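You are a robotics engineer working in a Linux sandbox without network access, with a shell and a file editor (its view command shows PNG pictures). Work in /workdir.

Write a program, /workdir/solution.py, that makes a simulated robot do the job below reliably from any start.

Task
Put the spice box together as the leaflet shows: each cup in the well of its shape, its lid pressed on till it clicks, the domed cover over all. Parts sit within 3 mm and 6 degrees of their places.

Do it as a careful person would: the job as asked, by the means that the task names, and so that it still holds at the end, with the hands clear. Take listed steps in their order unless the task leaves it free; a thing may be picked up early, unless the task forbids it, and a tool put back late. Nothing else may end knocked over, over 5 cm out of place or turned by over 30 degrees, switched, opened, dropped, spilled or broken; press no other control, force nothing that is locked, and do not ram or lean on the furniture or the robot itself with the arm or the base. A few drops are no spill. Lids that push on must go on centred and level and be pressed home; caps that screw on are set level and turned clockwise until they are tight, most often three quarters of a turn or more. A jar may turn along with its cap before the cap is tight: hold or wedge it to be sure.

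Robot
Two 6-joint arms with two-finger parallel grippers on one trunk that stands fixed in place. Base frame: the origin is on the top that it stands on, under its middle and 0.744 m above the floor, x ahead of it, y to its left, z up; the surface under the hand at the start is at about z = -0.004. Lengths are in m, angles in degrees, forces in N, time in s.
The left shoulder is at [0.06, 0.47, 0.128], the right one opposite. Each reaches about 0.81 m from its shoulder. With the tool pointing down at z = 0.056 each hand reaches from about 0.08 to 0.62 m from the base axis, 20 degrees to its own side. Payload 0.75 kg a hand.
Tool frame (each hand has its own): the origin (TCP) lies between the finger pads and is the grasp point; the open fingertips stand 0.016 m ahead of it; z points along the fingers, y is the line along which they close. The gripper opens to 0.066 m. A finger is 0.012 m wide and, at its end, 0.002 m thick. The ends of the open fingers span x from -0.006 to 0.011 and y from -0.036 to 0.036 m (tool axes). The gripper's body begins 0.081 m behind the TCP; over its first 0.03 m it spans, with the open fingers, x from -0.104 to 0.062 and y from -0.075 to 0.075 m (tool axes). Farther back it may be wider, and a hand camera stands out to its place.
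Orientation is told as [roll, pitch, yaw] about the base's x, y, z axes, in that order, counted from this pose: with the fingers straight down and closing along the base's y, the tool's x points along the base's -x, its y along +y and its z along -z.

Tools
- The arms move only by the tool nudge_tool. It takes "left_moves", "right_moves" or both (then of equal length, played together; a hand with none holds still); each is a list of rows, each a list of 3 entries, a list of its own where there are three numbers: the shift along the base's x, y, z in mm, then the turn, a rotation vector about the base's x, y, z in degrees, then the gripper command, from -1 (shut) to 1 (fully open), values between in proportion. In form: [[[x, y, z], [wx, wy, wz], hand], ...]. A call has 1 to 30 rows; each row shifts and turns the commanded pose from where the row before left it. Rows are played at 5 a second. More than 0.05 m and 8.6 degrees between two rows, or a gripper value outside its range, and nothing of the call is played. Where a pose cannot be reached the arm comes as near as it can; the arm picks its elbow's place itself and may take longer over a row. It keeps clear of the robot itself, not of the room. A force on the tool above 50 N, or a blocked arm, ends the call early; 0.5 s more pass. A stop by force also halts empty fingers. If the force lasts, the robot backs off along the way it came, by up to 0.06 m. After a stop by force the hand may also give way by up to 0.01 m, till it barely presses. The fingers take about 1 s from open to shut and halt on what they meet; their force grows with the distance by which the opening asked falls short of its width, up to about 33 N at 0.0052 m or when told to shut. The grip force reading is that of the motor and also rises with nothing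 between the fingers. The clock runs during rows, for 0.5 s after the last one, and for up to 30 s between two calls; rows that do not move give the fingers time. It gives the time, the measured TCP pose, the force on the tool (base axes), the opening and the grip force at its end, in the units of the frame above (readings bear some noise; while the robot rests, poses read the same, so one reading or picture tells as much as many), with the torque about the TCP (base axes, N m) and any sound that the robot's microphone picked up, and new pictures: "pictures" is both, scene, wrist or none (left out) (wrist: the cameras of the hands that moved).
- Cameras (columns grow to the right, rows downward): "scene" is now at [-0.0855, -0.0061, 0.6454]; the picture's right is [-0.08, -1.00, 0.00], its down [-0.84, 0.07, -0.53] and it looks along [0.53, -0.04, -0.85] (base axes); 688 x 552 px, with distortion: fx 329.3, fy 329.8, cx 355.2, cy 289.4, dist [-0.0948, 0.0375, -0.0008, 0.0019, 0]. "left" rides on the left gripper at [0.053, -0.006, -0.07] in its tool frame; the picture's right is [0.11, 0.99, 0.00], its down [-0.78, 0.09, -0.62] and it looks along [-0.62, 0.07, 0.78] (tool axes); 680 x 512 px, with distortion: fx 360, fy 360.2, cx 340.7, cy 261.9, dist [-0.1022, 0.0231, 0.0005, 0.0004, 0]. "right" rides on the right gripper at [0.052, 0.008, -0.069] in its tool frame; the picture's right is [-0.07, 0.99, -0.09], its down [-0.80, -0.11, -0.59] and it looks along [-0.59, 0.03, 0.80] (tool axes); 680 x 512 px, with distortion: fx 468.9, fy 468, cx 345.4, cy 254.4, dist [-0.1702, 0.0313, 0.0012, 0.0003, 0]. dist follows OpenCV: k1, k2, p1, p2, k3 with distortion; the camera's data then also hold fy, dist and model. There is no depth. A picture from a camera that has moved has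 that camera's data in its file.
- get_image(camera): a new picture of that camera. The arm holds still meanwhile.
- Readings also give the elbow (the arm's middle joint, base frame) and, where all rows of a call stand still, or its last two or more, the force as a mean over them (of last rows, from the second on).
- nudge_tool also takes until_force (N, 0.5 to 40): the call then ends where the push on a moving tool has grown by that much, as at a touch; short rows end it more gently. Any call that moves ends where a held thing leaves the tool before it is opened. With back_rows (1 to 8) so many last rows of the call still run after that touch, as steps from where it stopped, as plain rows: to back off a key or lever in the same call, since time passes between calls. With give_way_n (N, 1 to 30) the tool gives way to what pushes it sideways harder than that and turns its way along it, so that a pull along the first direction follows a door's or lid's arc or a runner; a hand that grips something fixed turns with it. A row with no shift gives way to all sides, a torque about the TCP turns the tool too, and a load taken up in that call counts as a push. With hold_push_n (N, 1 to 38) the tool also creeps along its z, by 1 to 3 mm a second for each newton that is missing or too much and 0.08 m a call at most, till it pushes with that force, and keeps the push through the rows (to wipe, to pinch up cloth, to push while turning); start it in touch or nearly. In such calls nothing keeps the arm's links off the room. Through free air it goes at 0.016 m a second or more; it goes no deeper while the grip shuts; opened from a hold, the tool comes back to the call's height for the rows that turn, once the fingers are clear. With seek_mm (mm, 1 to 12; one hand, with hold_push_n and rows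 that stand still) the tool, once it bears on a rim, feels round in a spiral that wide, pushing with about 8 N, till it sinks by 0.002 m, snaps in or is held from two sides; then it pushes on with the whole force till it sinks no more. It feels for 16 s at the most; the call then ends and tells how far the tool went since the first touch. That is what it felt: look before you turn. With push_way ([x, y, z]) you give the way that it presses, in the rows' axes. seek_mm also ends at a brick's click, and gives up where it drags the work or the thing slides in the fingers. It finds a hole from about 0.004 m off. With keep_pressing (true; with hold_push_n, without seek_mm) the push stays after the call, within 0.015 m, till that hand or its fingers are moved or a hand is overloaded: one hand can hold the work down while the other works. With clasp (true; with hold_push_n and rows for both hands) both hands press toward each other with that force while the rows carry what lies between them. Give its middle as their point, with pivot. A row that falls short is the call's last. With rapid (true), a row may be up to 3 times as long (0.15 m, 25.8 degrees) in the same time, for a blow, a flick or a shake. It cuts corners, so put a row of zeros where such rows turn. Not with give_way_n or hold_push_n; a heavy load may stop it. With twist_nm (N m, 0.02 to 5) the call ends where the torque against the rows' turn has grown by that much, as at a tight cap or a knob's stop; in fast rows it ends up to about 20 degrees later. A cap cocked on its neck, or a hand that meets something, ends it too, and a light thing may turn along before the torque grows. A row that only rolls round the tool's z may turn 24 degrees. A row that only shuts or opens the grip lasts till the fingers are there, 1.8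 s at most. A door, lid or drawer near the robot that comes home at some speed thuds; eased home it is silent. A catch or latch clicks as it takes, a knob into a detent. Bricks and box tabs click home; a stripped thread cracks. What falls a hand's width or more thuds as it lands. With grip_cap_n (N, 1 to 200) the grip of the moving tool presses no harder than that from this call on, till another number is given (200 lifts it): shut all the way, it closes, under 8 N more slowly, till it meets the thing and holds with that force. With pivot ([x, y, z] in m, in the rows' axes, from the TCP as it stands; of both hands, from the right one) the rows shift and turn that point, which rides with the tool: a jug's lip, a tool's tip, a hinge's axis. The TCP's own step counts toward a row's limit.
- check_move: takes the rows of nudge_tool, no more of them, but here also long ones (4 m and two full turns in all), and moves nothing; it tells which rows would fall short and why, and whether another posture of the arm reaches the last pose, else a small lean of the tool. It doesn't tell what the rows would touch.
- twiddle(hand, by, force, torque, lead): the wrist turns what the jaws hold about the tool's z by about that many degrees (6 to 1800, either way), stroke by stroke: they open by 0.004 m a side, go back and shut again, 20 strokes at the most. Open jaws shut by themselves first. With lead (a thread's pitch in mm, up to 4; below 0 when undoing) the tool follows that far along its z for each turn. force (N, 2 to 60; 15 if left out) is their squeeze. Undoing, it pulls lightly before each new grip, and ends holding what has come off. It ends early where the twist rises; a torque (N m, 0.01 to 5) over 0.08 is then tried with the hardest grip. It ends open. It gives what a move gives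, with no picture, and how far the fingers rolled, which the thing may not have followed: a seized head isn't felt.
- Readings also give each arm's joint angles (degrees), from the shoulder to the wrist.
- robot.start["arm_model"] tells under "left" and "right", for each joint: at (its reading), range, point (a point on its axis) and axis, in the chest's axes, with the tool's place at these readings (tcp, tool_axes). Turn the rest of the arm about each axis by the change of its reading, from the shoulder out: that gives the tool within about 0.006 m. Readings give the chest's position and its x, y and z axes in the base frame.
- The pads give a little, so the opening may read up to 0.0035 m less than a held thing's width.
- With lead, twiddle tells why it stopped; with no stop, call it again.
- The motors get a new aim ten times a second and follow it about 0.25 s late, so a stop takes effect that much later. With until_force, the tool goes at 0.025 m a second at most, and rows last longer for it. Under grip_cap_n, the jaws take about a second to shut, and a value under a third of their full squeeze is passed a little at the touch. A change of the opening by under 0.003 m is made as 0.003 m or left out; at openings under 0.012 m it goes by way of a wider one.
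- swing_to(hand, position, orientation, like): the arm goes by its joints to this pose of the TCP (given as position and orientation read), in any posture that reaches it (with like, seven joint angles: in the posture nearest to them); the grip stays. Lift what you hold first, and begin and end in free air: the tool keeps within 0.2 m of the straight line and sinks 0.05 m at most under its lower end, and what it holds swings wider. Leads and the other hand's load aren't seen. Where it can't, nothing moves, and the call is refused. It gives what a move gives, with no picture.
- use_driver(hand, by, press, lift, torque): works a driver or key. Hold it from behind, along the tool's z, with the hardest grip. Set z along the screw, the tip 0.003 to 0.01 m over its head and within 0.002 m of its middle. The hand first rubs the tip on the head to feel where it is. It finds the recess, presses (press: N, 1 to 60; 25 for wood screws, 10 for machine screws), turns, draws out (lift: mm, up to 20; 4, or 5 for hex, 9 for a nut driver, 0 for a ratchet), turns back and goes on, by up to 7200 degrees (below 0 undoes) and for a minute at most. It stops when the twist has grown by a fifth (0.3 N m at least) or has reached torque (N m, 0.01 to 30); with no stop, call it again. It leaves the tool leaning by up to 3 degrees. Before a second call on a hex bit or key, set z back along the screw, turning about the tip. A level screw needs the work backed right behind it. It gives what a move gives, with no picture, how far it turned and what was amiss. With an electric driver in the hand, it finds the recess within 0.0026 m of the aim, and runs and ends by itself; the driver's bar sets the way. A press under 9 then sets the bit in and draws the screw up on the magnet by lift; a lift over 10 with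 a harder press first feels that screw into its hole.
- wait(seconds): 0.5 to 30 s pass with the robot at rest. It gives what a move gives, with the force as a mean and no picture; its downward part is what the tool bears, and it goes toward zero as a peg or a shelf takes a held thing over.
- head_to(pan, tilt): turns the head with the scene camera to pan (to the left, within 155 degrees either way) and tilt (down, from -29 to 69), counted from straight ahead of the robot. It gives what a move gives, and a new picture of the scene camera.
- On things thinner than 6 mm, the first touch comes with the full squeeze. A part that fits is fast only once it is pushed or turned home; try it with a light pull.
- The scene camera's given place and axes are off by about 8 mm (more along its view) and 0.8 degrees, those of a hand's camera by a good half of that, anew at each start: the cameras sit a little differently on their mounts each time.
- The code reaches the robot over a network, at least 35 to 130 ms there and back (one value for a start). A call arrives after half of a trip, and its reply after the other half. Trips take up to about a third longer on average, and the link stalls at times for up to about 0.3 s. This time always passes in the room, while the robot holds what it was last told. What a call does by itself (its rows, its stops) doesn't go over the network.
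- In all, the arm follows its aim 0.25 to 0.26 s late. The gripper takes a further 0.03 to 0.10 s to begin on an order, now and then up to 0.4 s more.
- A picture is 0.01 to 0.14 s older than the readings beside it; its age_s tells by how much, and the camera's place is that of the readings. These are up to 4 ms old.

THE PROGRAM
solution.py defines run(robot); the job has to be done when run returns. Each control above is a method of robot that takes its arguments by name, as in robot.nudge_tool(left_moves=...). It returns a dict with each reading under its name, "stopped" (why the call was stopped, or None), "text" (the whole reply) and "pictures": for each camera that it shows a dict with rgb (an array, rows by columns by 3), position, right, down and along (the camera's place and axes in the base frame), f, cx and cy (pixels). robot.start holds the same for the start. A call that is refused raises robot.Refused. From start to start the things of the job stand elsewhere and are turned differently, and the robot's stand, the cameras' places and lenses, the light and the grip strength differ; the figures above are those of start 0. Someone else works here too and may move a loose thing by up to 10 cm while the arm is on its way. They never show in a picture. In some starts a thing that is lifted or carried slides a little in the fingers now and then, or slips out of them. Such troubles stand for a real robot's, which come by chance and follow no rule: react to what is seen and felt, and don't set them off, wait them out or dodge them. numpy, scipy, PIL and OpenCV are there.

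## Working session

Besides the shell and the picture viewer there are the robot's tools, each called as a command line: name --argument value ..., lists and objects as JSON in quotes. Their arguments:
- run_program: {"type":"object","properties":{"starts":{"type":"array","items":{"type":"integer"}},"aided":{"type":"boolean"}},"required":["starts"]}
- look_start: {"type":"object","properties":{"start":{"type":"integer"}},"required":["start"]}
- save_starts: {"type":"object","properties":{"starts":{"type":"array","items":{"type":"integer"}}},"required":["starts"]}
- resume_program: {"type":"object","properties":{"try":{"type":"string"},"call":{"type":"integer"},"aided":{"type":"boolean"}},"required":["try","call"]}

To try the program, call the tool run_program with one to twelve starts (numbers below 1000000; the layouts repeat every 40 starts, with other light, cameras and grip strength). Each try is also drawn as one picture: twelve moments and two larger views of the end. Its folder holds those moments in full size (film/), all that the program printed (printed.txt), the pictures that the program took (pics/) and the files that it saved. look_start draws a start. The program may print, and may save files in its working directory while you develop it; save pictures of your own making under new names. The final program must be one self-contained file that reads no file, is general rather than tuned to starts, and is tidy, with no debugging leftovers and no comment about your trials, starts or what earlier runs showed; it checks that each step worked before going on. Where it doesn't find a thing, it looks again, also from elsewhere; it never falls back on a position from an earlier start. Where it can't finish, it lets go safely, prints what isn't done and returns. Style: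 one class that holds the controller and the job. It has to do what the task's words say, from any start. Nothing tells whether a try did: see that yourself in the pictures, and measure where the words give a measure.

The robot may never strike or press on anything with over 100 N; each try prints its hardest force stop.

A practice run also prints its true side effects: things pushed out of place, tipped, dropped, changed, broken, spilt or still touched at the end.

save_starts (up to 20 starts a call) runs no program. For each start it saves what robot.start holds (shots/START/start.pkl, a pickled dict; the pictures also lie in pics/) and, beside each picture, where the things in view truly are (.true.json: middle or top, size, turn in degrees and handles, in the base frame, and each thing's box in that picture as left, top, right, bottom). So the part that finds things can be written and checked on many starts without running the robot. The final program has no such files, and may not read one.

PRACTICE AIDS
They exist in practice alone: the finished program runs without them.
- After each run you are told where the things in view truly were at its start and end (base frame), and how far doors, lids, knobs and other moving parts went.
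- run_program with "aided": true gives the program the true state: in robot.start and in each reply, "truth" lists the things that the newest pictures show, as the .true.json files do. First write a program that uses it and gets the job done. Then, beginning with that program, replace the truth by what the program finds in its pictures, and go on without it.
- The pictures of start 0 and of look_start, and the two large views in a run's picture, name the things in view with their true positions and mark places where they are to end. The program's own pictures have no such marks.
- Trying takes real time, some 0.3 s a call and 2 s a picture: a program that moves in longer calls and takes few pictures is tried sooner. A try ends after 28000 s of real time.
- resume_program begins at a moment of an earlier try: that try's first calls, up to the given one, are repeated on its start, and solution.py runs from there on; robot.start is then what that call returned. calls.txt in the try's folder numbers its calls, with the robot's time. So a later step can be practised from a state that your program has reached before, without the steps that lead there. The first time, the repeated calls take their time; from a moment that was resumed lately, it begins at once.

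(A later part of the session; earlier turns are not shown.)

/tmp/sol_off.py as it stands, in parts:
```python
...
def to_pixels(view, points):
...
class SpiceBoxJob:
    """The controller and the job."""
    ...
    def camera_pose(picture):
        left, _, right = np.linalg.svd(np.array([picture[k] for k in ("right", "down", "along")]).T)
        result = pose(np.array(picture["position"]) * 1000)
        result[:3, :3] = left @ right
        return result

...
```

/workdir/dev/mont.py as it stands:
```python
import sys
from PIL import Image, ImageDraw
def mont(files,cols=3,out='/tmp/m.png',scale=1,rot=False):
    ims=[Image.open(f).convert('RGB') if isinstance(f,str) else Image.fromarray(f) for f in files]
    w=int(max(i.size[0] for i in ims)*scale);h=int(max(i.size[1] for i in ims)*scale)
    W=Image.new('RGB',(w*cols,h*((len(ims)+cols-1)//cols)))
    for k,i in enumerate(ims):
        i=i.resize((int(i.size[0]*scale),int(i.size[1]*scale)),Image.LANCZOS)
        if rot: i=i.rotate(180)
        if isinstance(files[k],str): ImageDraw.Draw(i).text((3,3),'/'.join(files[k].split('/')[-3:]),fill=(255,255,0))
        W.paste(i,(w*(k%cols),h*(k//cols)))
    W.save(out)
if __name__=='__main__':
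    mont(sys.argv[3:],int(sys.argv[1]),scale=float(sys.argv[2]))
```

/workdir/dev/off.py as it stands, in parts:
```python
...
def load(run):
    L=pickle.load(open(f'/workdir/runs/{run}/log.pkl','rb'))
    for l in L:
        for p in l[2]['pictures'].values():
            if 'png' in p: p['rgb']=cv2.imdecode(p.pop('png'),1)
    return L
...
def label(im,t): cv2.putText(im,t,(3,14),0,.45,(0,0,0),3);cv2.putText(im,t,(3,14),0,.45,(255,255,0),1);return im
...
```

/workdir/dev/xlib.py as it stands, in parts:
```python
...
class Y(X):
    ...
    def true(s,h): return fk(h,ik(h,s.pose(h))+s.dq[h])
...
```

View /tmp/m.png

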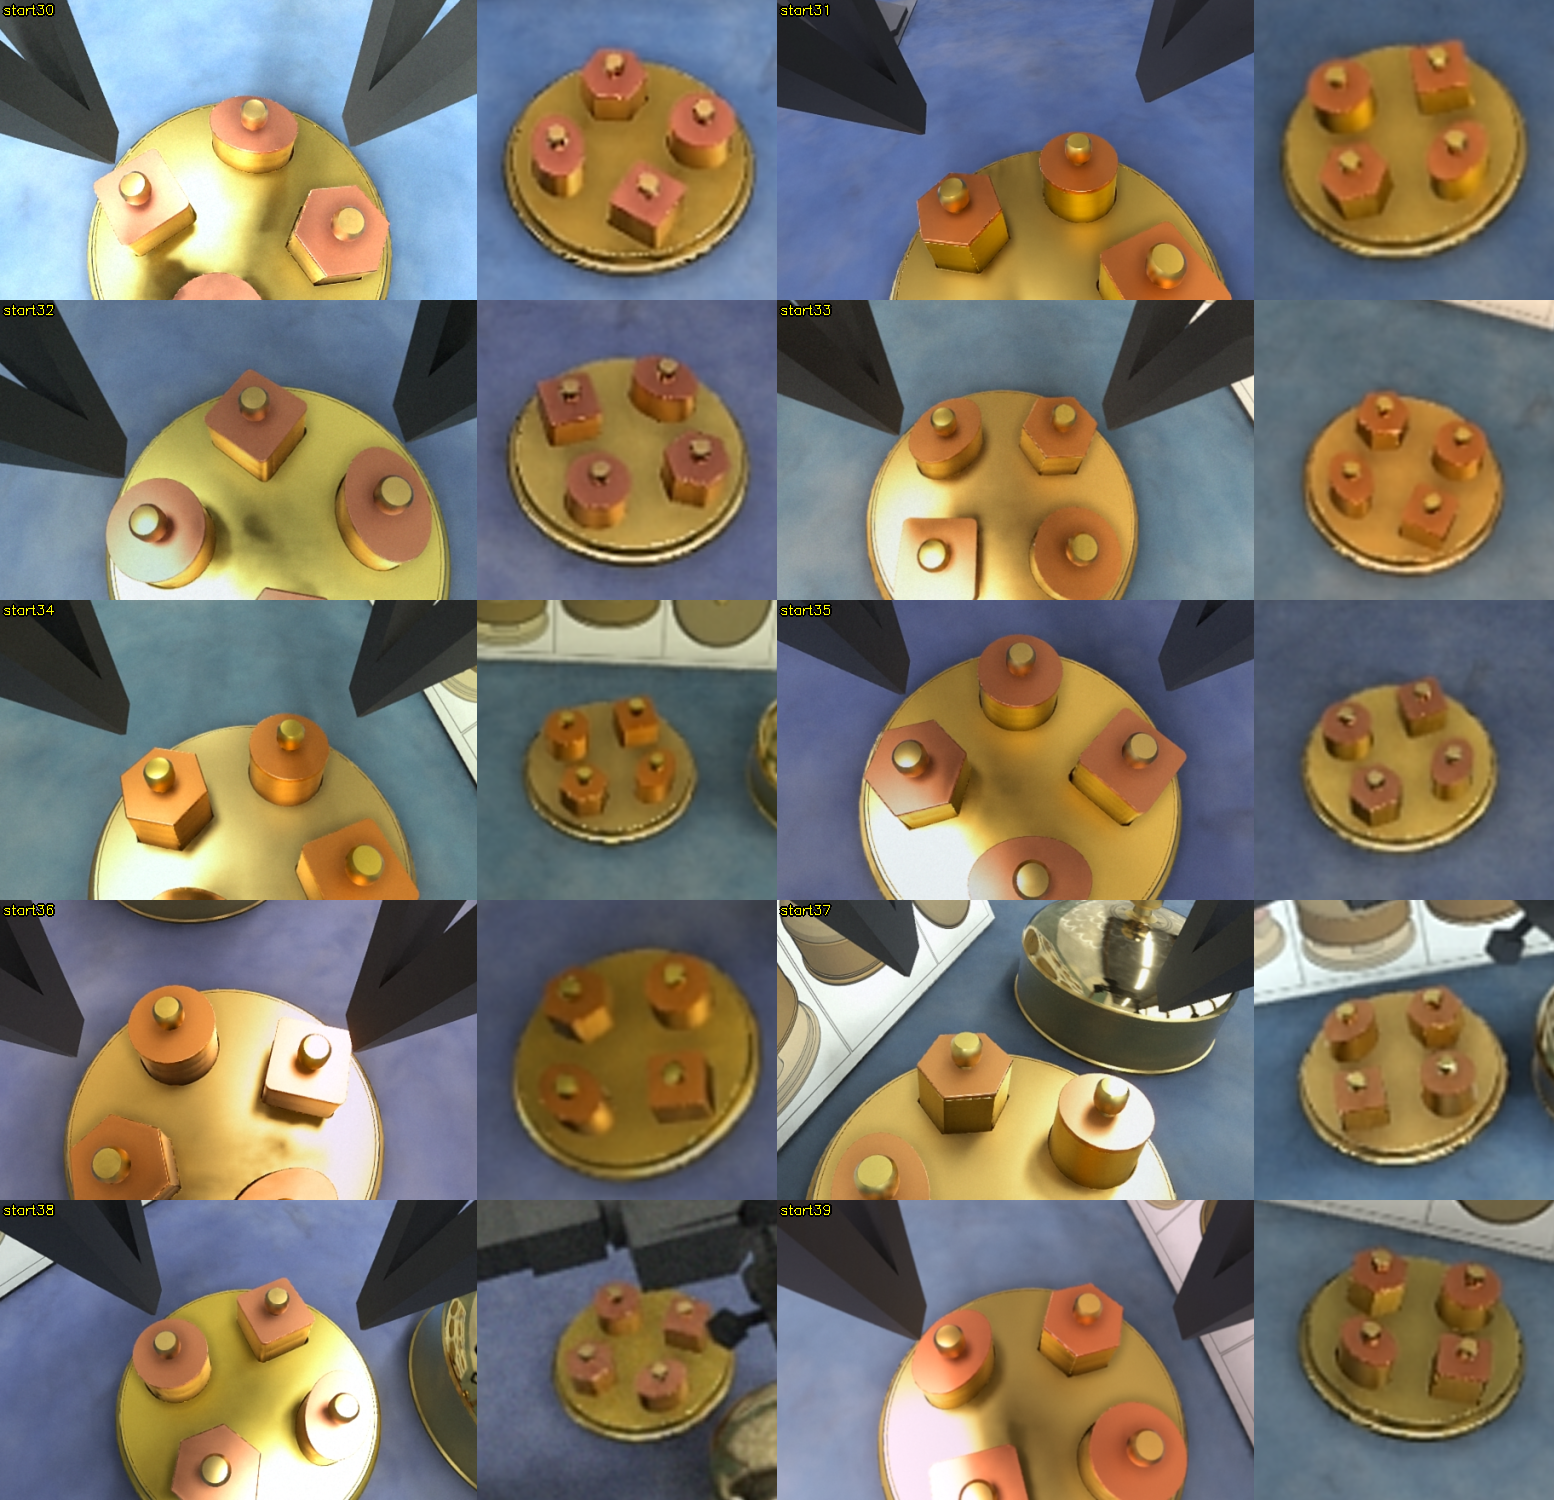

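run_program --starts '[40006,40007,40008,40009,40010,40011,40012,40013,40014,40015,40016,40017]'

```text
start 40006: the program ran to its end; ended at 774 s after 561 calls; force stops 0; side effects: none; picture: runs/045_start40006/film.png
truly, at the start (base frame, m): spice box base middle [0.232, 0.006, 0.006], turned -35.0 degrees; round spice cup middle [0.239, 0.284, 0.015], turned -23.0 degrees; square spice cup middle [0.312, 0.231, 0.015], turned 158.0 degrees; hexagonal spice cup middle [0.058, 0.147, 0.015], turned 103.0 degrees; oval spice cup middle [0.415, -0.025, 0.015], turned 26.0 degrees; domed cover middle [0.35, -0.286, 0.046], turned 85.0 degrees; round copper lid middle [0.069, -0.342, 0.008], turned -85.0 degrees; square copper lid middle [0.343, -0.144, 0.008], turned -118.0 degrees; hexagonal copper lid middle [0.2, -0.289, 0.008], turned -74.0 degrees; oval copper lid middle [0.118, 0.326, 0.008], turned -95.0 degrees; leaflet middle [0.559, -0.049, 0.132], turned -96.0 degrees
truly, at the end (base frame, m): spice box base middle [0.231, 0.006, 0.006], turned -35.0 degrees; round spice cup middle [0.223, 0.051, 0.02], turned -39.0 degrees; square spice cup middle [0.276, 0.014, 0.02], turned 146.0 degrees; hexagonal spice cup middle [0.187, -0.003, 0.02], turned 26.0 degrees; oval spice cup middle [0.239, -0.038, 0.02], turned -169.0 degrees; domed cover middle [0.231, 0.006, 0.054], turned 95.0 degrees; round copper lid middle [0.223, 0.051, 0.043], turned -14.0 degrees; square copper lid middle [0.276, 0.014, 0.043], turned -34.0 degrees; hexagonal copper lid middle [0.187, -0.003, 0.043], turned -34.0 degrees; oval copper lid middle [0.239, -0.038, 0.043], turned -168.0 degrees
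The spice box is put together.

start 40007: the program ran to its end; ended at 699 s after 543 calls; force stops 0; side effects: none; picture: runs/045_start40007/film.png
truly, at the start (base frame, m): spice box base middle [0.337, 0.019, 0.002], turned 50.0 degrees; round spice cup middle [0.374, 0.328, 0.011], turned -62.0 degrees; square spice cup middle [0.412, 0.38, 0.011], turned -26.0 degrees; hexagonal spice cup middle [0.462, 0.277, 0.011], turned -44.0 degrees; oval spice cup middle [0.263, 0.203, 0.011], turned 59.0 degrees; domed cover middle [0.265, -0.304, 0.042], turned 162.0 degrees; round copper lid middle [0.145, -0.105, 0.004], turned 61.0 degrees; square copper lid middle [0.142, 0.118, 0.004], turned 87.0 degrees; hexagonal copper lid middle [0.369, -0.164, 0.004], turned 91.0 degrees; oval copper lid middle [0.483, 0.185, 0.004], turned 96.0 degrees; leaflet middle [0.626, 0.002, 0.129], turned -104.0 degrees
truly, at the end (base frame, m): spice box base middle [0.336, 0.02, 0.002], turned 50.0 degrees; round spice cup middle [0.291, 0.017, 0.016], turned -103.0 degrees; square spice cup middle [0.333, 0.065, 0.016], turned -130.0 degrees; hexagonal spice cup middle [0.34, -0.024, 0.016], turned 169.0 degrees; oval spice cup middle [0.382, 0.024, 0.016], turned 95.0 degrees; domed cover middle [0.337, 0.021, 0.051], turned -163.0 degrees; round copper lid middle [0.291, 0.017, 0.039], turned 96.0 degrees; square copper lid middle [0.333, 0.065, 0.039], turned 142.0 degrees; hexagonal copper lid middle [0.34, -0.024, 0.039], turned 168.0 degrees; oval copper lid middle [0.382, 0.023, 0.039], turned 98.0 degrees
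The spice box is put together.

start 40008: the program ran to its end; ended at 733 s after 539 calls; force stops 0; side effects: none; picture: runs/045_start40008/film.png
truly, at the start (base frame, m): spice box base middle [0.282, 0.104, 0.008], turned -87.0 degrees; round spice cup middle [0.184, 0.278, 0.017], turned -93.0 degrees; square spice cup middle [0.416, 0.029, 0.017], turned -30.0 degrees; hexagonal spice cup middle [0.412, 0.331, 0.017], turned -13.0 degrees; oval spice cup middle [0.367, 0.247, 0.017], turned -28.0 degrees; domed cover middle [0.397, -0.17, 0.049], turned -92.0 degrees; round copper lid middle [0.085, -0.126, 0.009], turned 58.0 degrees; square copper lid middle [0.446, 0.265, 0.009], turned -17.0 degrees; hexagonal copper lid middle [0.17, 0.01, 0.009], turned -117.0 degrees; oval copper lid middle [0.314, -0.291, 0.009], turned -20.0 degrees; leaflet middle [0.62, 0.148, 0.132], turned -98.0 degrees
truly, at the end (base frame, m): spice box base middle [0.283, 0.103, 0.008], turned -87.0 degrees; round spice cup middle [0.315, 0.138, 0.022], turned -90.0 degrees; square spice cup middle [0.318, 0.071, 0.022], turned 2.0 degrees; hexagonal spice cup middle [0.249, 0.135, 0.022], turned -27.0 degrees; oval spice cup middle [0.251, 0.069, 0.022], turned -42.0 degrees; domed cover middle [0.282, 0.102, 0.058], turned -60.0 degrees; round copper lid middle [0.315, 0.138, 0.046], turned 136.0 degrees; square copper lid middle [0.318, 0.071, 0.046], turned 3.0 degrees; hexagonal copper lid middle [0.249, 0.135, 0.046], turned -87.0 degrees; oval copper lid middle [0.251, 0.069, 0.046], turned -43.0 degrees
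The spice box is put together.

start 40009: the program ran to its end; ended at 680 s after 536 calls; force stops 0; side effects: none; picture: runs/045_start40009/film.png
truly, at the start (base frame, m): spice box base middle [0.216, 0.076, 0.002], turned -65.0 degrees; round spice cup middle [0.189, 0.21, 0.011], turned 110.0 degrees; square spice cup middle [0.241, 0.284, 0.011], turned 108.0 degrees; hexagonal spice cup middle [0.168, 0.355, 0.011], turned 102.0 degrees; oval spice cup middle [0.335, 0.283, 0.011], turned -84.0 degrees; domed cover middle [0.343, -0.283, 0.041], turned -162.0 degrees; round copper lid middle [0.283, -0.105, 0.003], turned -17.0 degrees; square copper lid middle [0.386, 0.052, 0.003], turned 20.0 degrees; hexagonal copper lid middle [0.217, -0.319, 0.003], turned 69.0 degrees; oval copper lid middle [0.362, 0.207, 0.003], turned 106.0 degrees; leaflet middle [0.594, -0.072, 0.122], turned -83.0 degrees
truly, at the end (base frame, m): spice box base middle [0.216, 0.076, 0.001], turned -65.0 degrees; round spice cup middle [0.232, 0.118, 0.015], turned 104.0 degrees; square spice cup middle [0.259, 0.061, 0.015], turned 115.0 degrees; hexagonal spice cup middle [0.174, 0.092, 0.015], turned 115.0 degrees; oval spice cup middle [0.201, 0.034, 0.015], turned -20.0 degrees; domed cover middle [0.216, 0.075, 0.05], turned -104.0 degrees; round copper lid middle [0.232, 0.118, 0.038], turned -8.0 degrees; square copper lid middle [0.259, 0.061, 0.038], turned 25.0 degrees; oval copper lid middle [0.201, 0.034, 0.038], turned 161.0 degrees
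The spice box is put together.

start 40010: the program ran to its end; ended at 754 s after 578 calls; force stops 0; side effects: none; picture: runs/045_start40010/film.png
truly, at the start (base frame, m): spice box base middle [0.353, 0.017, 0.008], turned -51.0 degrees; round spice cup middle [0.166, 0.06, 0.017], turned -176.0 degrees; square spice cup middle [0.37, 0.215, 0.017], turned 38.0 degrees; hexagonal spice cup middle [-0.002, 0.208, 0.017], turned 27.0 degrees; oval spice cup middle [0.018, 0.107, 0.017], turned 27.0 degrees; domed cover middle [0.419, -0.319, 0.05], turned -139.0 degrees; round copper lid middle [0.158, -0.096, 0.01], turned -98.0 degrees; square copper lid middle [0.179, 0.287, 0.01], turned -90.0 degrees; hexagonal copper lid middle [0.123, -0.183, 0.01], turned 106.0 degrees; oval copper lid middle [0.431, -0.187, 0.01], turned 54.0 degrees; leaflet middle [0.576, 0.125, 0.135], turned -83.0 degrees
truly, at the end (base frame, m): spice box base middle [0.353, 0.017, 0.008], turned -52.0 degrees; round spice cup middle [0.358, 0.065, 0.022], turned -152.0 degrees; square spice cup middle [0.401, 0.012, 0.022], turned 38.0 degrees; hexagonal spice cup middle [0.306, 0.023, 0.022], turned 69.0 degrees; oval spice cup middle [0.347, -0.03, 0.022], turned 174.0 degrees; domed cover middle [0.352, 0.017, 0.059], turned -100.0 degrees; round copper lid middle [0.358, 0.065, 0.047], turned -105.0 degrees; square copper lid middle [0.401, 0.012, 0.047], turned -52.0 degrees; oval copper lid middle [0.347, -0.03, 0.047], turned 173.0 degrees
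The spice box is put together.

start 40011: the program ran to its end; ended at 716 s after 562 calls; force stops 0; side effects: none; picture: runs/045_start40011/film.png
truly, at the start (base frame, m): spice box base middle [0.371, -0.091, 0.0], turned 169.0 degrees; round spice cup middle [0.42, 0.07, 0.009], turned -45.0 degrees; square spice cup middle [0.383, 0.18, 0.009], turned -102.0 degrees; hexagonal spice cup middle [0.16, 0.149, 0.009], turned -44.0 degrees; oval spice cup middle [0.224, 0.274, 0.009], turned 145.0 degrees; domed cover middle [0.332, -0.371, 0.041], turned -175.0 degrees; round copper lid middle [0.157, -0.152, 0.002], turned -155.0 degrees; square copper lid middle [0.005, -0.223, 0.002], turned 14.0 degrees; hexagonal copper lid middle [0.118, -0.228, 0.002], turned -136.0 degrees; oval copper lid middle [0.174, 0.024, 0.002], turned 123.0 degrees; leaflet middle [0.605, -0.139, 0.126], turned -94.0 degrees
truly, at the end (base frame, m): spice box base middle [0.371, -0.091, 0.0], turned 169.0 degrees; round spice cup middle [0.396, -0.129, 0.014], turned 5.0 degrees; square spice cup middle [0.333, -0.116, 0.014], turned -102.0 degrees; oval spice cup middle [0.345, -0.053, 0.014], turned -146.0 degrees; domed cover middle [0.37, -0.092, 0.049], turned -141.0 degrees
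The spice box is put together.

start 40012: the program ran to its end; ended at 678 s after 528 calls; force stops 0; side effects: none; picture: runs/045_start40012/film.png
truly, at the start (base frame, m): spice box base middle [0.298, 0.051, 0.006], turned -83.0 degrees; round spice cup middle [0.146, 0.258, 0.015], turned 134.0 degrees; square spice cup middle [0.448, 0.435, 0.015], turned -82.0 degrees; hexagonal spice cup middle [0.384, 0.225, 0.015], turned -9.0 degrees; oval spice cup middle [0.472, 0.156, 0.015], turned 99.0 degrees; domed cover middle [0.451, -0.231, 0.047], turned 161.0 degrees; round copper lid middle [0.097, -0.228, 0.008], turned 140.0 degrees; square copper lid middle [0.108, 0.034, 0.008], turned 139.0 degrees; hexagonal copper lid middle [0.433, 0.285, 0.008], turned -95.0 degrees; oval copper lid middle [0.396, -0.058, 0.008], turned -109.0 degrees; leaflet middle [0.64, 0.098, 0.121], turned -85.0 degrees
truly, at the end (base frame, m): spice box base middle [0.298, 0.051, 0.006], turned -83.0 degrees; round spice cup middle [0.327, 0.086, 0.02], turned 142.0 degrees; square spice cup middle [0.334, 0.022, 0.02], turned -173.0 degrees; hexagonal spice cup middle [0.263, 0.079, 0.02], turned -23.0 degrees; oval spice cup middle [0.271, 0.015, 0.02], turned 142.0 degrees; domed cover middle [0.298, 0.05, 0.055], turned -176.0 degrees; round copper lid middle [0.327, 0.086, 0.043], turned 11.0 degrees; square copper lid middle [0.334, 0.022, 0.043], turned -82.0 degrees; hexagonal copper lid middle [0.263, 0.079, 0.043], turned -83.0 degrees; oval copper lid middle [0.271, 0.015, 0.043], turned 145.0 degrees
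The spice box is put together.

start 40013: the program ran to its end; ended at 800 s after 623 calls; force stops 0; side effects: none; picture: runs/045_start40013/film.png
truly, at the start (base frame, m): spice box base middle [0.438, 0.017, 0.004], turned -3.0 degrees; round spice cup middle [0.43, 0.135, 0.013], turned 45.0 degrees; square spice cup middle [0.384, 0.23, 0.013], turned -97.0 degrees; hexagonal spice cup middle [0.413, 0.367, 0.013], turned 86.0 degrees; oval spice cup middle [0.342, 0.431, 0.013], turned 122.0 degrees; domed cover middle [0.365, -0.189, 0.044], turned 167.0 degrees; round copper lid middle [0.267, 0.042, 0.006], turned 23.0 degrees; square copper lid middle [0.292, -0.013, 0.006], turned -95.0 degrees; hexagonal copper lid middle [0.178, -0.35, 0.006], turned -35.0 degrees; oval copper lid middle [0.189, 0.189, 0.006], turned 76.0 degrees; leaflet middle [0.639, 0.01, 0.13], turned -94.0 degrees
truly, at the end (base frame, m): spice box base middle [0.438, 0.017, 0.004], turned -3.0 degrees; round spice cup middle [0.408, 0.05, 0.018], turned 42.0 degrees; square spice cup middle [0.471, 0.047, 0.018], turned -93.0 degrees; hexagonal spice cup middle [0.405, -0.013, 0.018], turned 57.0 degrees; domed cover middle [0.437, 0.017, 0.052], turned -167.0 degrees; round copper lid middle [0.409, 0.05, 0.041], turned 49.0 degrees; square copper lid middle [0.471, 0.047, 0.04], turned -92.0 degrees; oval copper lid middle [0.468, -0.015, 0.04], turned -138.0 degrees
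Trouble: the square cup is not quite home
Trouble: the hexagonal cup is not quite home
The spice box is put together.

start 40014: the program ran to its end; ended at 820 s after 648 calls; force stops 0; side effects: none; picture: runs/045_start40014/film.png
truly, at the start (base frame, m): spice box base middle [0.433, -0.06, 0.007], turned -81.0 degrees; round spice cup middle [0.222, -0.064, 0.016], turned -87.0 degrees; square spice cup middle [0.246, 0.183, 0.016], turned 153.0 degrees; hexagonal spice cup middle [0.503, 0.112, 0.016], turned -60.0 degrees; oval spice cup middle [0.22, 0.35, 0.016], turned 132.0 degrees; domed cover middle [0.478, -0.332, 0.048], turned 37.0 degrees; round copper lid middle [0.177, -0.238, 0.009], turned 78.0 degrees; square copper lid middle [0.239, -0.317, 0.009], turned -140.0 degrees; hexagonal copper lid middle [0.274, -0.406, 0.009], turned 136.0 degrees; oval copper lid middle [0.387, 0.146, 0.009], turned 105.0 degrees; leaflet middle [0.665, 0.135, 0.121], turned -83.0 degrees
truly, at the end (base frame, m): spice box base middle [0.43, -0.062, 0.007], turned -82.0 degrees; round spice cup middle [0.458, -0.025, 0.021], turned -138.0 degrees; square spice cup middle [0.467, -0.091, 0.021], turned -172.0 degrees; hexagonal spice cup middle [0.392, -0.034, 0.021], turned -142.0 degrees; oval spice cup middle [0.401, -0.1, 0.021], turned -37.0 degrees; domed cover middle [0.429, -0.063, 0.057], turned 76.0 degrees; round copper lid middle [0.458, -0.025, 0.045], turned 73.0 degrees; square copper lid middle [0.467, -0.091, 0.045], turned -172.0 degrees; oval copper lid middle [0.401, -0.1, 0.045], turned 144.0 degrees
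Trouble: stopped in row 7 (right hand): the held thing left the tool; the commanded pose is now the measured one
The spice box is put together.

start 40015: the program ran to its end; ended at 899 s after 662 calls; force stops 0; side effects: none; picture: runs/045_start40015/film.png
truly, at the start (base frame, m): spice box base middle [0.316, -0.023, 0.007], turned 115.0 degrees; round spice cup middle [0.239, 0.118, 0.016], turned 155.0 degrees; square spice cup middle [0.441, -0.095, 0.016], turned 99.0 degrees; hexagonal spice cup middle [0.385, 0.189, 0.016], turned -13.0 degrees; oval spice cup middle [0.302, 0.154, 0.016], turned -175.0 degrees; domed cover middle [0.394, -0.296, 0.047], turned -82.0 degrees; round copper lid middle [0.14, 0.066, 0.009], turned -69.0 degrees; square copper lid middle [0.145, 0.183, 0.009], turned -84.0 degrees; hexagonal copper lid middle [0.147, -0.127, 0.009], turned 47.0 degrees; oval copper lid middle [0.287, -0.183, 0.009], turned -57.0 degrees; leaflet middle [0.608, 0.02, 0.142], turned -79.0 degrees
truly, at the end (base frame, m): spice box base middle [0.317, -0.021, 0.007], turned 116.0 degrees; round spice cup middle [0.302, -0.063, 0.021], turned 165.0 degrees; hexagonal spice cup middle [0.36, -0.036, 0.021], turned -4.0 degrees; domed cover middle [0.317, -0.022, 0.056], turned -39.0 degrees; round copper lid middle [0.302, -0.063, 0.044], turned -84.0 degrees; square copper lid middle [0.274, -0.006, 0.044], turned -64.0 degrees; hexagonal copper lid middle [0.36, -0.036, 0.044], turned 56.0 degrees; oval copper lid middle [0.332, 0.022, 0.044], turned -17.0 degrees
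Trouble: the round lid is not where it was
Trouble: the round lid does not click
Trouble: stopped in row 7 (right hand): the held thing left the tool; the commanded pose is now the measured one
The spice box is put together.

start 40016: the program ran to its end; ended at 795 s after 612 calls; force stops 0; side effects: none; picture: runs/045_start40016/film.png
truly, at the start (base frame, m): spice box base middle [0.284, -0.016, 0.004], turned 56.0 degrees; round spice cup middle [0.414, -0.193, 0.013], turned 45.0 degrees; square spice cup middle [0.077, 0.297, 0.013], turned -11.0 degrees; hexagonal spice cup middle [0.235, -0.163, 0.013], turned -144.0 degrees; oval spice cup middle [0.109, 0.201, 0.013], turned -65.0 degrees; domed cover middle [0.419, -0.445, 0.045], turned 137.0 degrees; round copper lid middle [0.261, 0.244, 0.006], turned -119.0 degrees; square copper lid middle [0.124, -0.235, 0.006], turned -169.0 degrees; hexagonal copper lid middle [0.278, -0.484, 0.006], turned 120.0 degrees; oval copper lid middle [0.41, -0.252, 0.006], turned 13.0 degrees; leaflet middle [0.554, -0.019, 0.127], turned -83.0 degrees
truly, at the end (base frame, m): spice box base middle [0.284, -0.02, 0.004], turned 55.0 degrees; round spice cup middle [0.238, -0.028, 0.018], turned 10.0 degrees; square spice cup middle [0.276, 0.026, 0.018], turned 55.0 degrees; hexagonal spice cup middle [0.292, -0.066, 0.018], turned -125.0 degrees; oval spice cup middle [0.33, -0.011, 0.018], turned -81.0 degrees; domed cover middle [0.283, -0.019, 0.054], turned -168.0 degrees; round copper lid middle [0.238, -0.028, 0.042], turned -139.0 degrees; square copper lid middle [0.276, 0.026, 0.042], turned 144.0 degrees; oval copper lid middle [0.33, -0.011, 0.042], turned 98.0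 degrees
Trouble: the square lid does not click
The spice box is put together.

start 40017: the program ran to its end; ended at 757 s after 586 calls; force stops 0; side effects: none; picture: runs/045_start40017/film.png
truly, at the start (base frame, m): spice box base middle [0.344, -0.058, 0.004], turned 36.0 degrees; round spice cup middle [0.213, 0.129, 0.013], turned -91.0 degrees; square spice cup middle [0.509, 0.04, 0.013], turned -137.0 degrees; hexagonal spice cup middle [0.29, 0.138, 0.013], turned 162.0 degrees; oval spice cup middle [0.251, 0.362, 0.013], turned 112.0 degrees; domed cover middle [0.486, -0.288, 0.043], turned -5.0 degrees; round copper lid middle [0.084, -0.22, 0.005], turned 108.0 degrees; square copper lid middle [0.19, -0.132, 0.005], turned -130.0 degrees; hexagonal copper lid middle [0.324, -0.467, 0.005], turned 9.0 degrees; oval copper lid middle [0.43, 0.171, 0.005], turned -153.0 degrees; leaflet middle [0.671, -0.008, 0.121], turned -78.0 degrees
truly, at the end (base frame, m): spice box base middle [0.344, -0.056, 0.004], turned 37.0 degrees; round spice cup middle [0.3, -0.049, 0.017], turned -115.0 degrees; square spice cup middle [0.35, -0.012, 0.017], turned -143.0 degrees; hexagonal spice cup middle [0.338, -0.101, 0.017], turned -143.0 degrees; oval spice cup middle [0.388, -0.062, 0.017], turned -100.0 degrees; domed cover middle [0.344, -0.057, 0.051], turned 34.0 degrees; round copper lid middle [0.3, -0.049, 0.04], turned 68.0 degrees; square copper lid middle [0.35, -0.012, 0.04], turned 127.0 degrees; oval copper lid middle [0.388, -0.062, 0.04], turned -99.0 degrees
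Trouble: stopped in row 8 (left hand): the held thing left the tool; the commanded pose is now the measured one
Trouble: the square lid does not click
The spice box is put together.
```

```bash
cd /workdir && ls -la && wc -l solution.py && grep -n -i -E "truth|open\(|imwrite|imread|pickle|debug|\.save" solution.py; ls -d */ ; ls tries 2>/dev/null | tail -30; cat dev/pre2.py
```

```text
total 116
drwxr-xr-x   9 agent agent  4096 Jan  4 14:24 .
drwxr-xr-x  22 root  root   4096 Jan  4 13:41 ..
drwxr-xr-x   2 agent agent  4096 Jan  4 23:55 __pycache__
drwxr-xr-x   2 agent agent  4096 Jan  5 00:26 dev
drwxr-xr-x   2 agent agent  4096 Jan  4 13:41 pics
drwxr-xr-x 186 agent agent  4096 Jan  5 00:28 runs
drwxr-xr-x  22 agent agent  4096 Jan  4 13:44 shots
-rw-r--r--   1 agent agent 79845 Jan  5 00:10 solution.py
drwxr-xr-x   2 agent agent  4096 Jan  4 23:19 src
drwxr-xr-x   3 agent agent  4096 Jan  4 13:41 start0
1554 solution.py
__pycache__/
dev/
pics/
runs/
shots/
src/
start0/
"""pre2.py NNN: open box before the cover"""
from off import *
import json
ims=[];num=lambda f:int(f.split('/')[-1].split('_')[0])
B={30:(331,-31),31:(299,90),32:(318,-77),33:(278,-67),34:(406,-36),35:(312,-11),36:(189,185),37:(372,102),38:(332,114),39:(412,-174)}
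for d in sorted(glob.glob(f'/workdir/runs/{sys.argv[1]}_*')):
    A=sorted(glob.glob(d+'/pics/*.png'),key=num);F=[f for f in A if 'scene' not in f]
    s=[f for f in A if 'scene' in f and num(f)<num(F[-7])][-1];J=json.load(open(s[:-4]+'.json'))
    v=SimpleNamespace(pose=SpiceBoxJob.camera_pose(J),distortion=np.array(J['dist']),focal=np.array([J['f'],J['fy']]),centre=np.array([J['cx'],J['cy']]))
    c=to_pixels(v,np.array([*B[int(d.split('start')[-1])],20.]));z=3
    a=cv2.warpAffine(cv2.imread(s)[...,::-1].copy(),np.array([[z,0,150-z*c[0]],[0,z,150-z*c[1]]]),(300,300),flags=cv2.INTER_CUBIC)
    im=np.hstack([cv2.resize(cv2.imread(F[-8])[::-1,::-1,::-1][160:,60:620],(477,300),interpolation=cv2.INTER_AREA),a])
    ims.append(label(im,d.split('_')[-1]))
mont(ims,2)
```

```bash
cd /workdir && ls runs | tail -26; ls runs/045_*40011* ; cat runs/045_*40011*/printed.txt; ls runs/045_*40011*/pics | tail -15; for d in runs/045_*; do echo == $d; cat $d/printed.txt; done
```

```text
043_start202
043_start203
043_start204
043_start205
044_start30
044_start31
044_start32
044_start33
044_start34
044_start35
044_start36
044_start37
044_start38
044_start39
045_start40006
045_start40007
045_start40008
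045_start40009
045_start40010
045_start40011
045_start40012
045_start40013
045_start40014
045_start40015
045_start40016
045_start40017
calls.txt
film
film.png
pics
printed.txt
solution.py
The spice box is put together.
559_right.png
561_right.json
561_right.png
565_right.json
565_right.png
568_scene.json
568_scene.png
569_right.json
569_right.png
572_right.json
572_right.png
580_right.json
580_right.png
585_right.json
585_right.png
== runs/045_start40006
The spice box is put together.
== runs/045_start40007
The spice box is put together.
== runs/045_start40008
The spice box is put together.
== runs/045_start40009
The spice box is put together.
== runs/045_start40010
The spice box is put together.
== runs/045_start40011
The spice box is put together.
== runs/045_start40012
The spice box is put together.
== runs/045_start40013
Trouble: the square cup is not quite home
Trouble: the hexagonal cup is not quite home
The spice box is put together.
== runs/045_start40014
Trouble: stopped in row 7 (right hand): the held thing left the tool; the commanded pose is now the measured one
The spice box is put together.
== runs/045_start40015
Trouble: the round lid is not where it was
Trouble: the round lid does not click
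Trouble: stopped in row 7 (right hand): the held thing left the tool; the commanded pose is now the measured one
The spice box is put together.
== runs/045_start40016
Trouble: the square lid does not click
The spice box is put together.
== runs/045_start40017
Trouble: stopped in row 8 (left hand): the held thing left the tool; the commanded pose is now the measured one
Trouble: the square lid does not click
The spice box is put together.
```

```bash
cd /workdir && cmp solution.py runs/045_start40011/solution.py && cmp solution.py runs/044_start30/solution.py && echo same; ls shots shots/6 shots/6/pics; python3 -c "
import json,glob
f=glob.glob('/workdir/shots/6/**/*scene*.true.json',recursive=True)[0]
print(json.dumps(json.load(open(f)))[:2500])"
```

```text
same
shots:
0
1
10
11
12
13
14
15
16
17
18
19
2
3
4
5
6
7
8
9

shots/6:
pics
start.pkl

shots/6/pics:
000_left.json
000_left.png
000_left.true.json
000_right.json
000_right.png
000_right.true.json
000_scene.json
000_scene.png
000_scene.true.json
{"time_s": 0.0, "things": [{"name": "spice box base", "centre": [0.232, 0.006, 0.006], "size": [0.158, 0.158, 0.016], "yaw": -35.0, "tilt": 0, "foot_top_z": [-0.002, 0.014], "box": [298, 264, 388, 345]}, {"name": "round spice cup", "centre": [0.239, 0.284, 0.015], "size": [0.04, 0.04, 0.034], "yaw": -23.0, "tilt": 0, "foot_top_z": [-0.002, 0.032], "box": [175, 280, 202, 309]}, {"name": "square spice cup", "centre": [0.312, 0.231, 0.015], "size": [0.034, 0.034, 0.034], "yaw": 158.0, "tilt": 0, "foot_top_z": [-0.002, 0.032], "box": [210, 246, 238, 275]}, {"name": "hexagonal spice cup", "centre": [0.058, 0.147, 0.015], "size": [0.042, 0.037, 0.034], "yaw": 103.0, "tilt": 0, "foot_top_z": [-0.002, 0.032], "box": [236, 381, 267, 413]}, {"name": "oval spice cup", "centre": [0.415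, -0.025, 0.015], "size": [0.044, 0.031, 0.034], "yaw": 26.0, "tilt": 0, "foot_top_z": [-0.002, 0.032], "box": [350, 204, 368, 232]}, {"name": "domed cover", "centre": [0.35, -0.286, 0.046], "size": [0.156, 0.156, 0.096], "yaw": 85.0, "tilt": 0, "foot_top_z": [-0.002, 0.094], "box": [452, 204, 540, 285]}, {"name": "round copper lid", "centre": [0.069, -0.342, 0.008], "size": [0.04, 0.04, 0.02], "yaw": -85.0, "tilt": 0, "foot_top_z": [-0.002, 0.017], "box": [544, 380, 569, 406]}, {"name": "square copper lid", "centre": [0.343, -0.144, 0.008], "size": [0.034, 0.034, 0.02], "yaw": -118.0, "tilt": 0, "foot_top_z": [-0.002, 0.017], "box": [409, 242, 432, 262]}, {"name": "hexagonal copper lid", "centre": [0.2, -0.289, 0.008], "size": [0.042, 0.037, 0.02], "yaw": -74.0, "tilt": 0, "foot_top_z": [-0.002, 0.017], "box": [498, 308, 521, 330]}, {"name": "oval copper lid", "centre": [0.118, 0.326, 0.008], "size": [0.044, 0.031, 0.02], "yaw": -95.0, "tilt": 0, "foot_top_z": [-0.002, 0.017], "box": [141, 351, 167, 370]}, {"name": "leaflet", "centre": [0.559, -0.049, 0.132], "size": [0.425, 0.195, 0.268], "yaw": -96.0, "tilt": 0, "foot_top_z": [-0.002, 0.266], "box": [263, 42, 503, 213]}]}
```

```bash
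cd /workdir/dev && cat > pre3.py <<'EOF'
"""pre3.py NNN: open box before the cover"""
from off import *
import json
ims=[];num=lambda f:int(f.split('/')[-1].split('_')[0])
for d in sorted(glob.glob(f'/workdir/runs/{sys.argv[1]}_*')):
    n=int(d.split('start')[-1])%40
    T=json.load(open(f'/workdir/shots/{n}/pics/000_scene.true.json'))
    b=[t for t in T['things'] if 'base' in t['name']][0]['centre']
    A=sorted(glob.glob(d+'/pics/*.png'),key=num);F=[f for f in A if 'scene' not in f]
    s=[f for f in A if 'scene' in f and num(f)<num(F[-7])][-1];J=json.load(open(s[:-4]+'.json'))
    v=SimpleNamespace(pose=SpiceBoxJob.camera_pose(J),distortion=np.array(J['dist']),focal=np.array([J['f'],J['fy']]),centre=np.array([J['cx'],J['cy']]))
    c=to_pixels(v,np.array([b[0]*1e3,b[1]*1e3,20.]));z=3
    a=cv2.warpAffine(cv2.imread(s)[...,::-1].copy(),np.array([[z,0,150-z*c[0]],[0,z,150-z*c[1]]]),(300,300),flags=cv2.INTER_CUBIC)
    im=np.hstack([cv2.resize(cv2.imread(F[-8])[::-1,::-1,::-1][160:,60:620],(477,300),interpolation=cv2.INTER_AREA),a])
    ims.append(label(im,d.split('_')[-1]))
mont(ims,2)
EOF
python3 pre3.py 045; grep -n "def mont" -A8 off.py
```

```text
(no output)
```

```bash
cd /workdir/dev && grep -n "def mont" -A8 *.py | head -20; ls -lt /tmp/*.png | head -3
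```

```text
mont.py:3:def mont(files,cols=3,out='/tmp/m.png',scale=1,rot=False):
mont.py-4-    ims=[Image.open(f).convert('RGB') if isinstance(f,str) else Image.fromarray(f) for f in files]
mont.py-5-    w=int(max(i.size[0] for i in ims)*scale);h=int(max(i.size[1] for i in ims)*scale)
mont.py-6-    W=Image.new('RGB',(w*cols,h*((len(ims)+cols-1)//cols)))
mont.py-7-    for k,i in enumerate(ims):
mont.py-8-        i=i.resize((int(i.size[0]*scale),int(i.size[1]*scale)),Image.LANCZOS)
mont.py-9-        if rot: i=i.rotate(180)
mont.py-10-        if isinstance(files[k],str): ImageDraw.Draw(i).text((3,3),'/'.join(files[k].split('/')[-3:]),fill=(255,255,0))
mont.py-11-        W.paste(i,(w*(k%cols),h*(k//cols)))
-rw-r--r-- 1 agent agent 3038529 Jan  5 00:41 /tmp/m.png
-rw-r--r-- 1 agent agent  764516 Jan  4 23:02 /tmp/m1.png
-rw-r--r-- 1 agent agent  730184 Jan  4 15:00 /tmp/b.png
```

View /tmp/m.png

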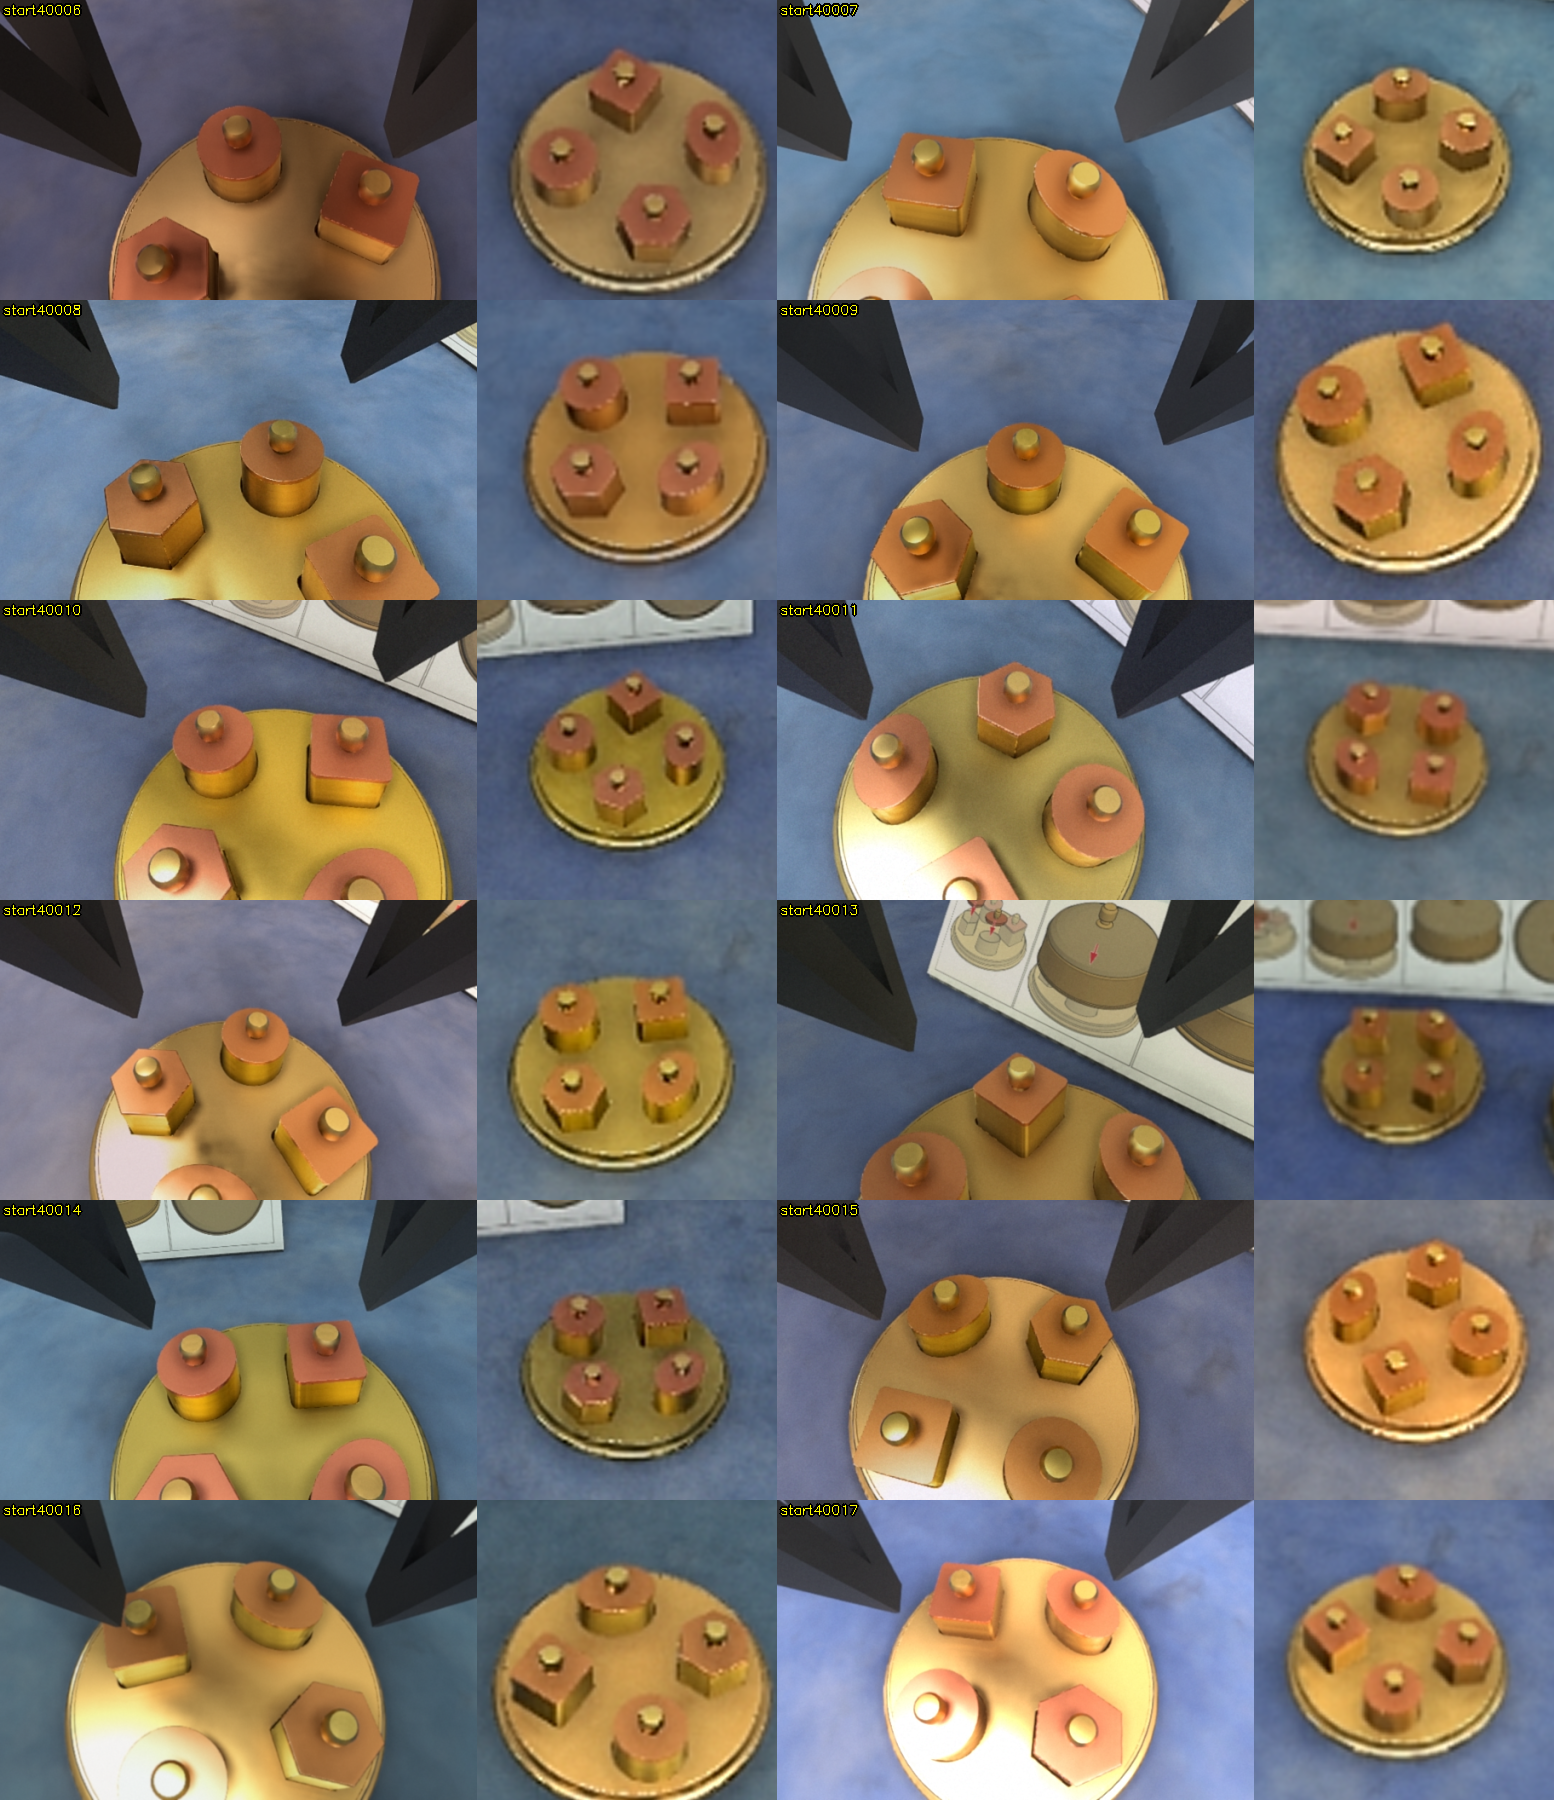

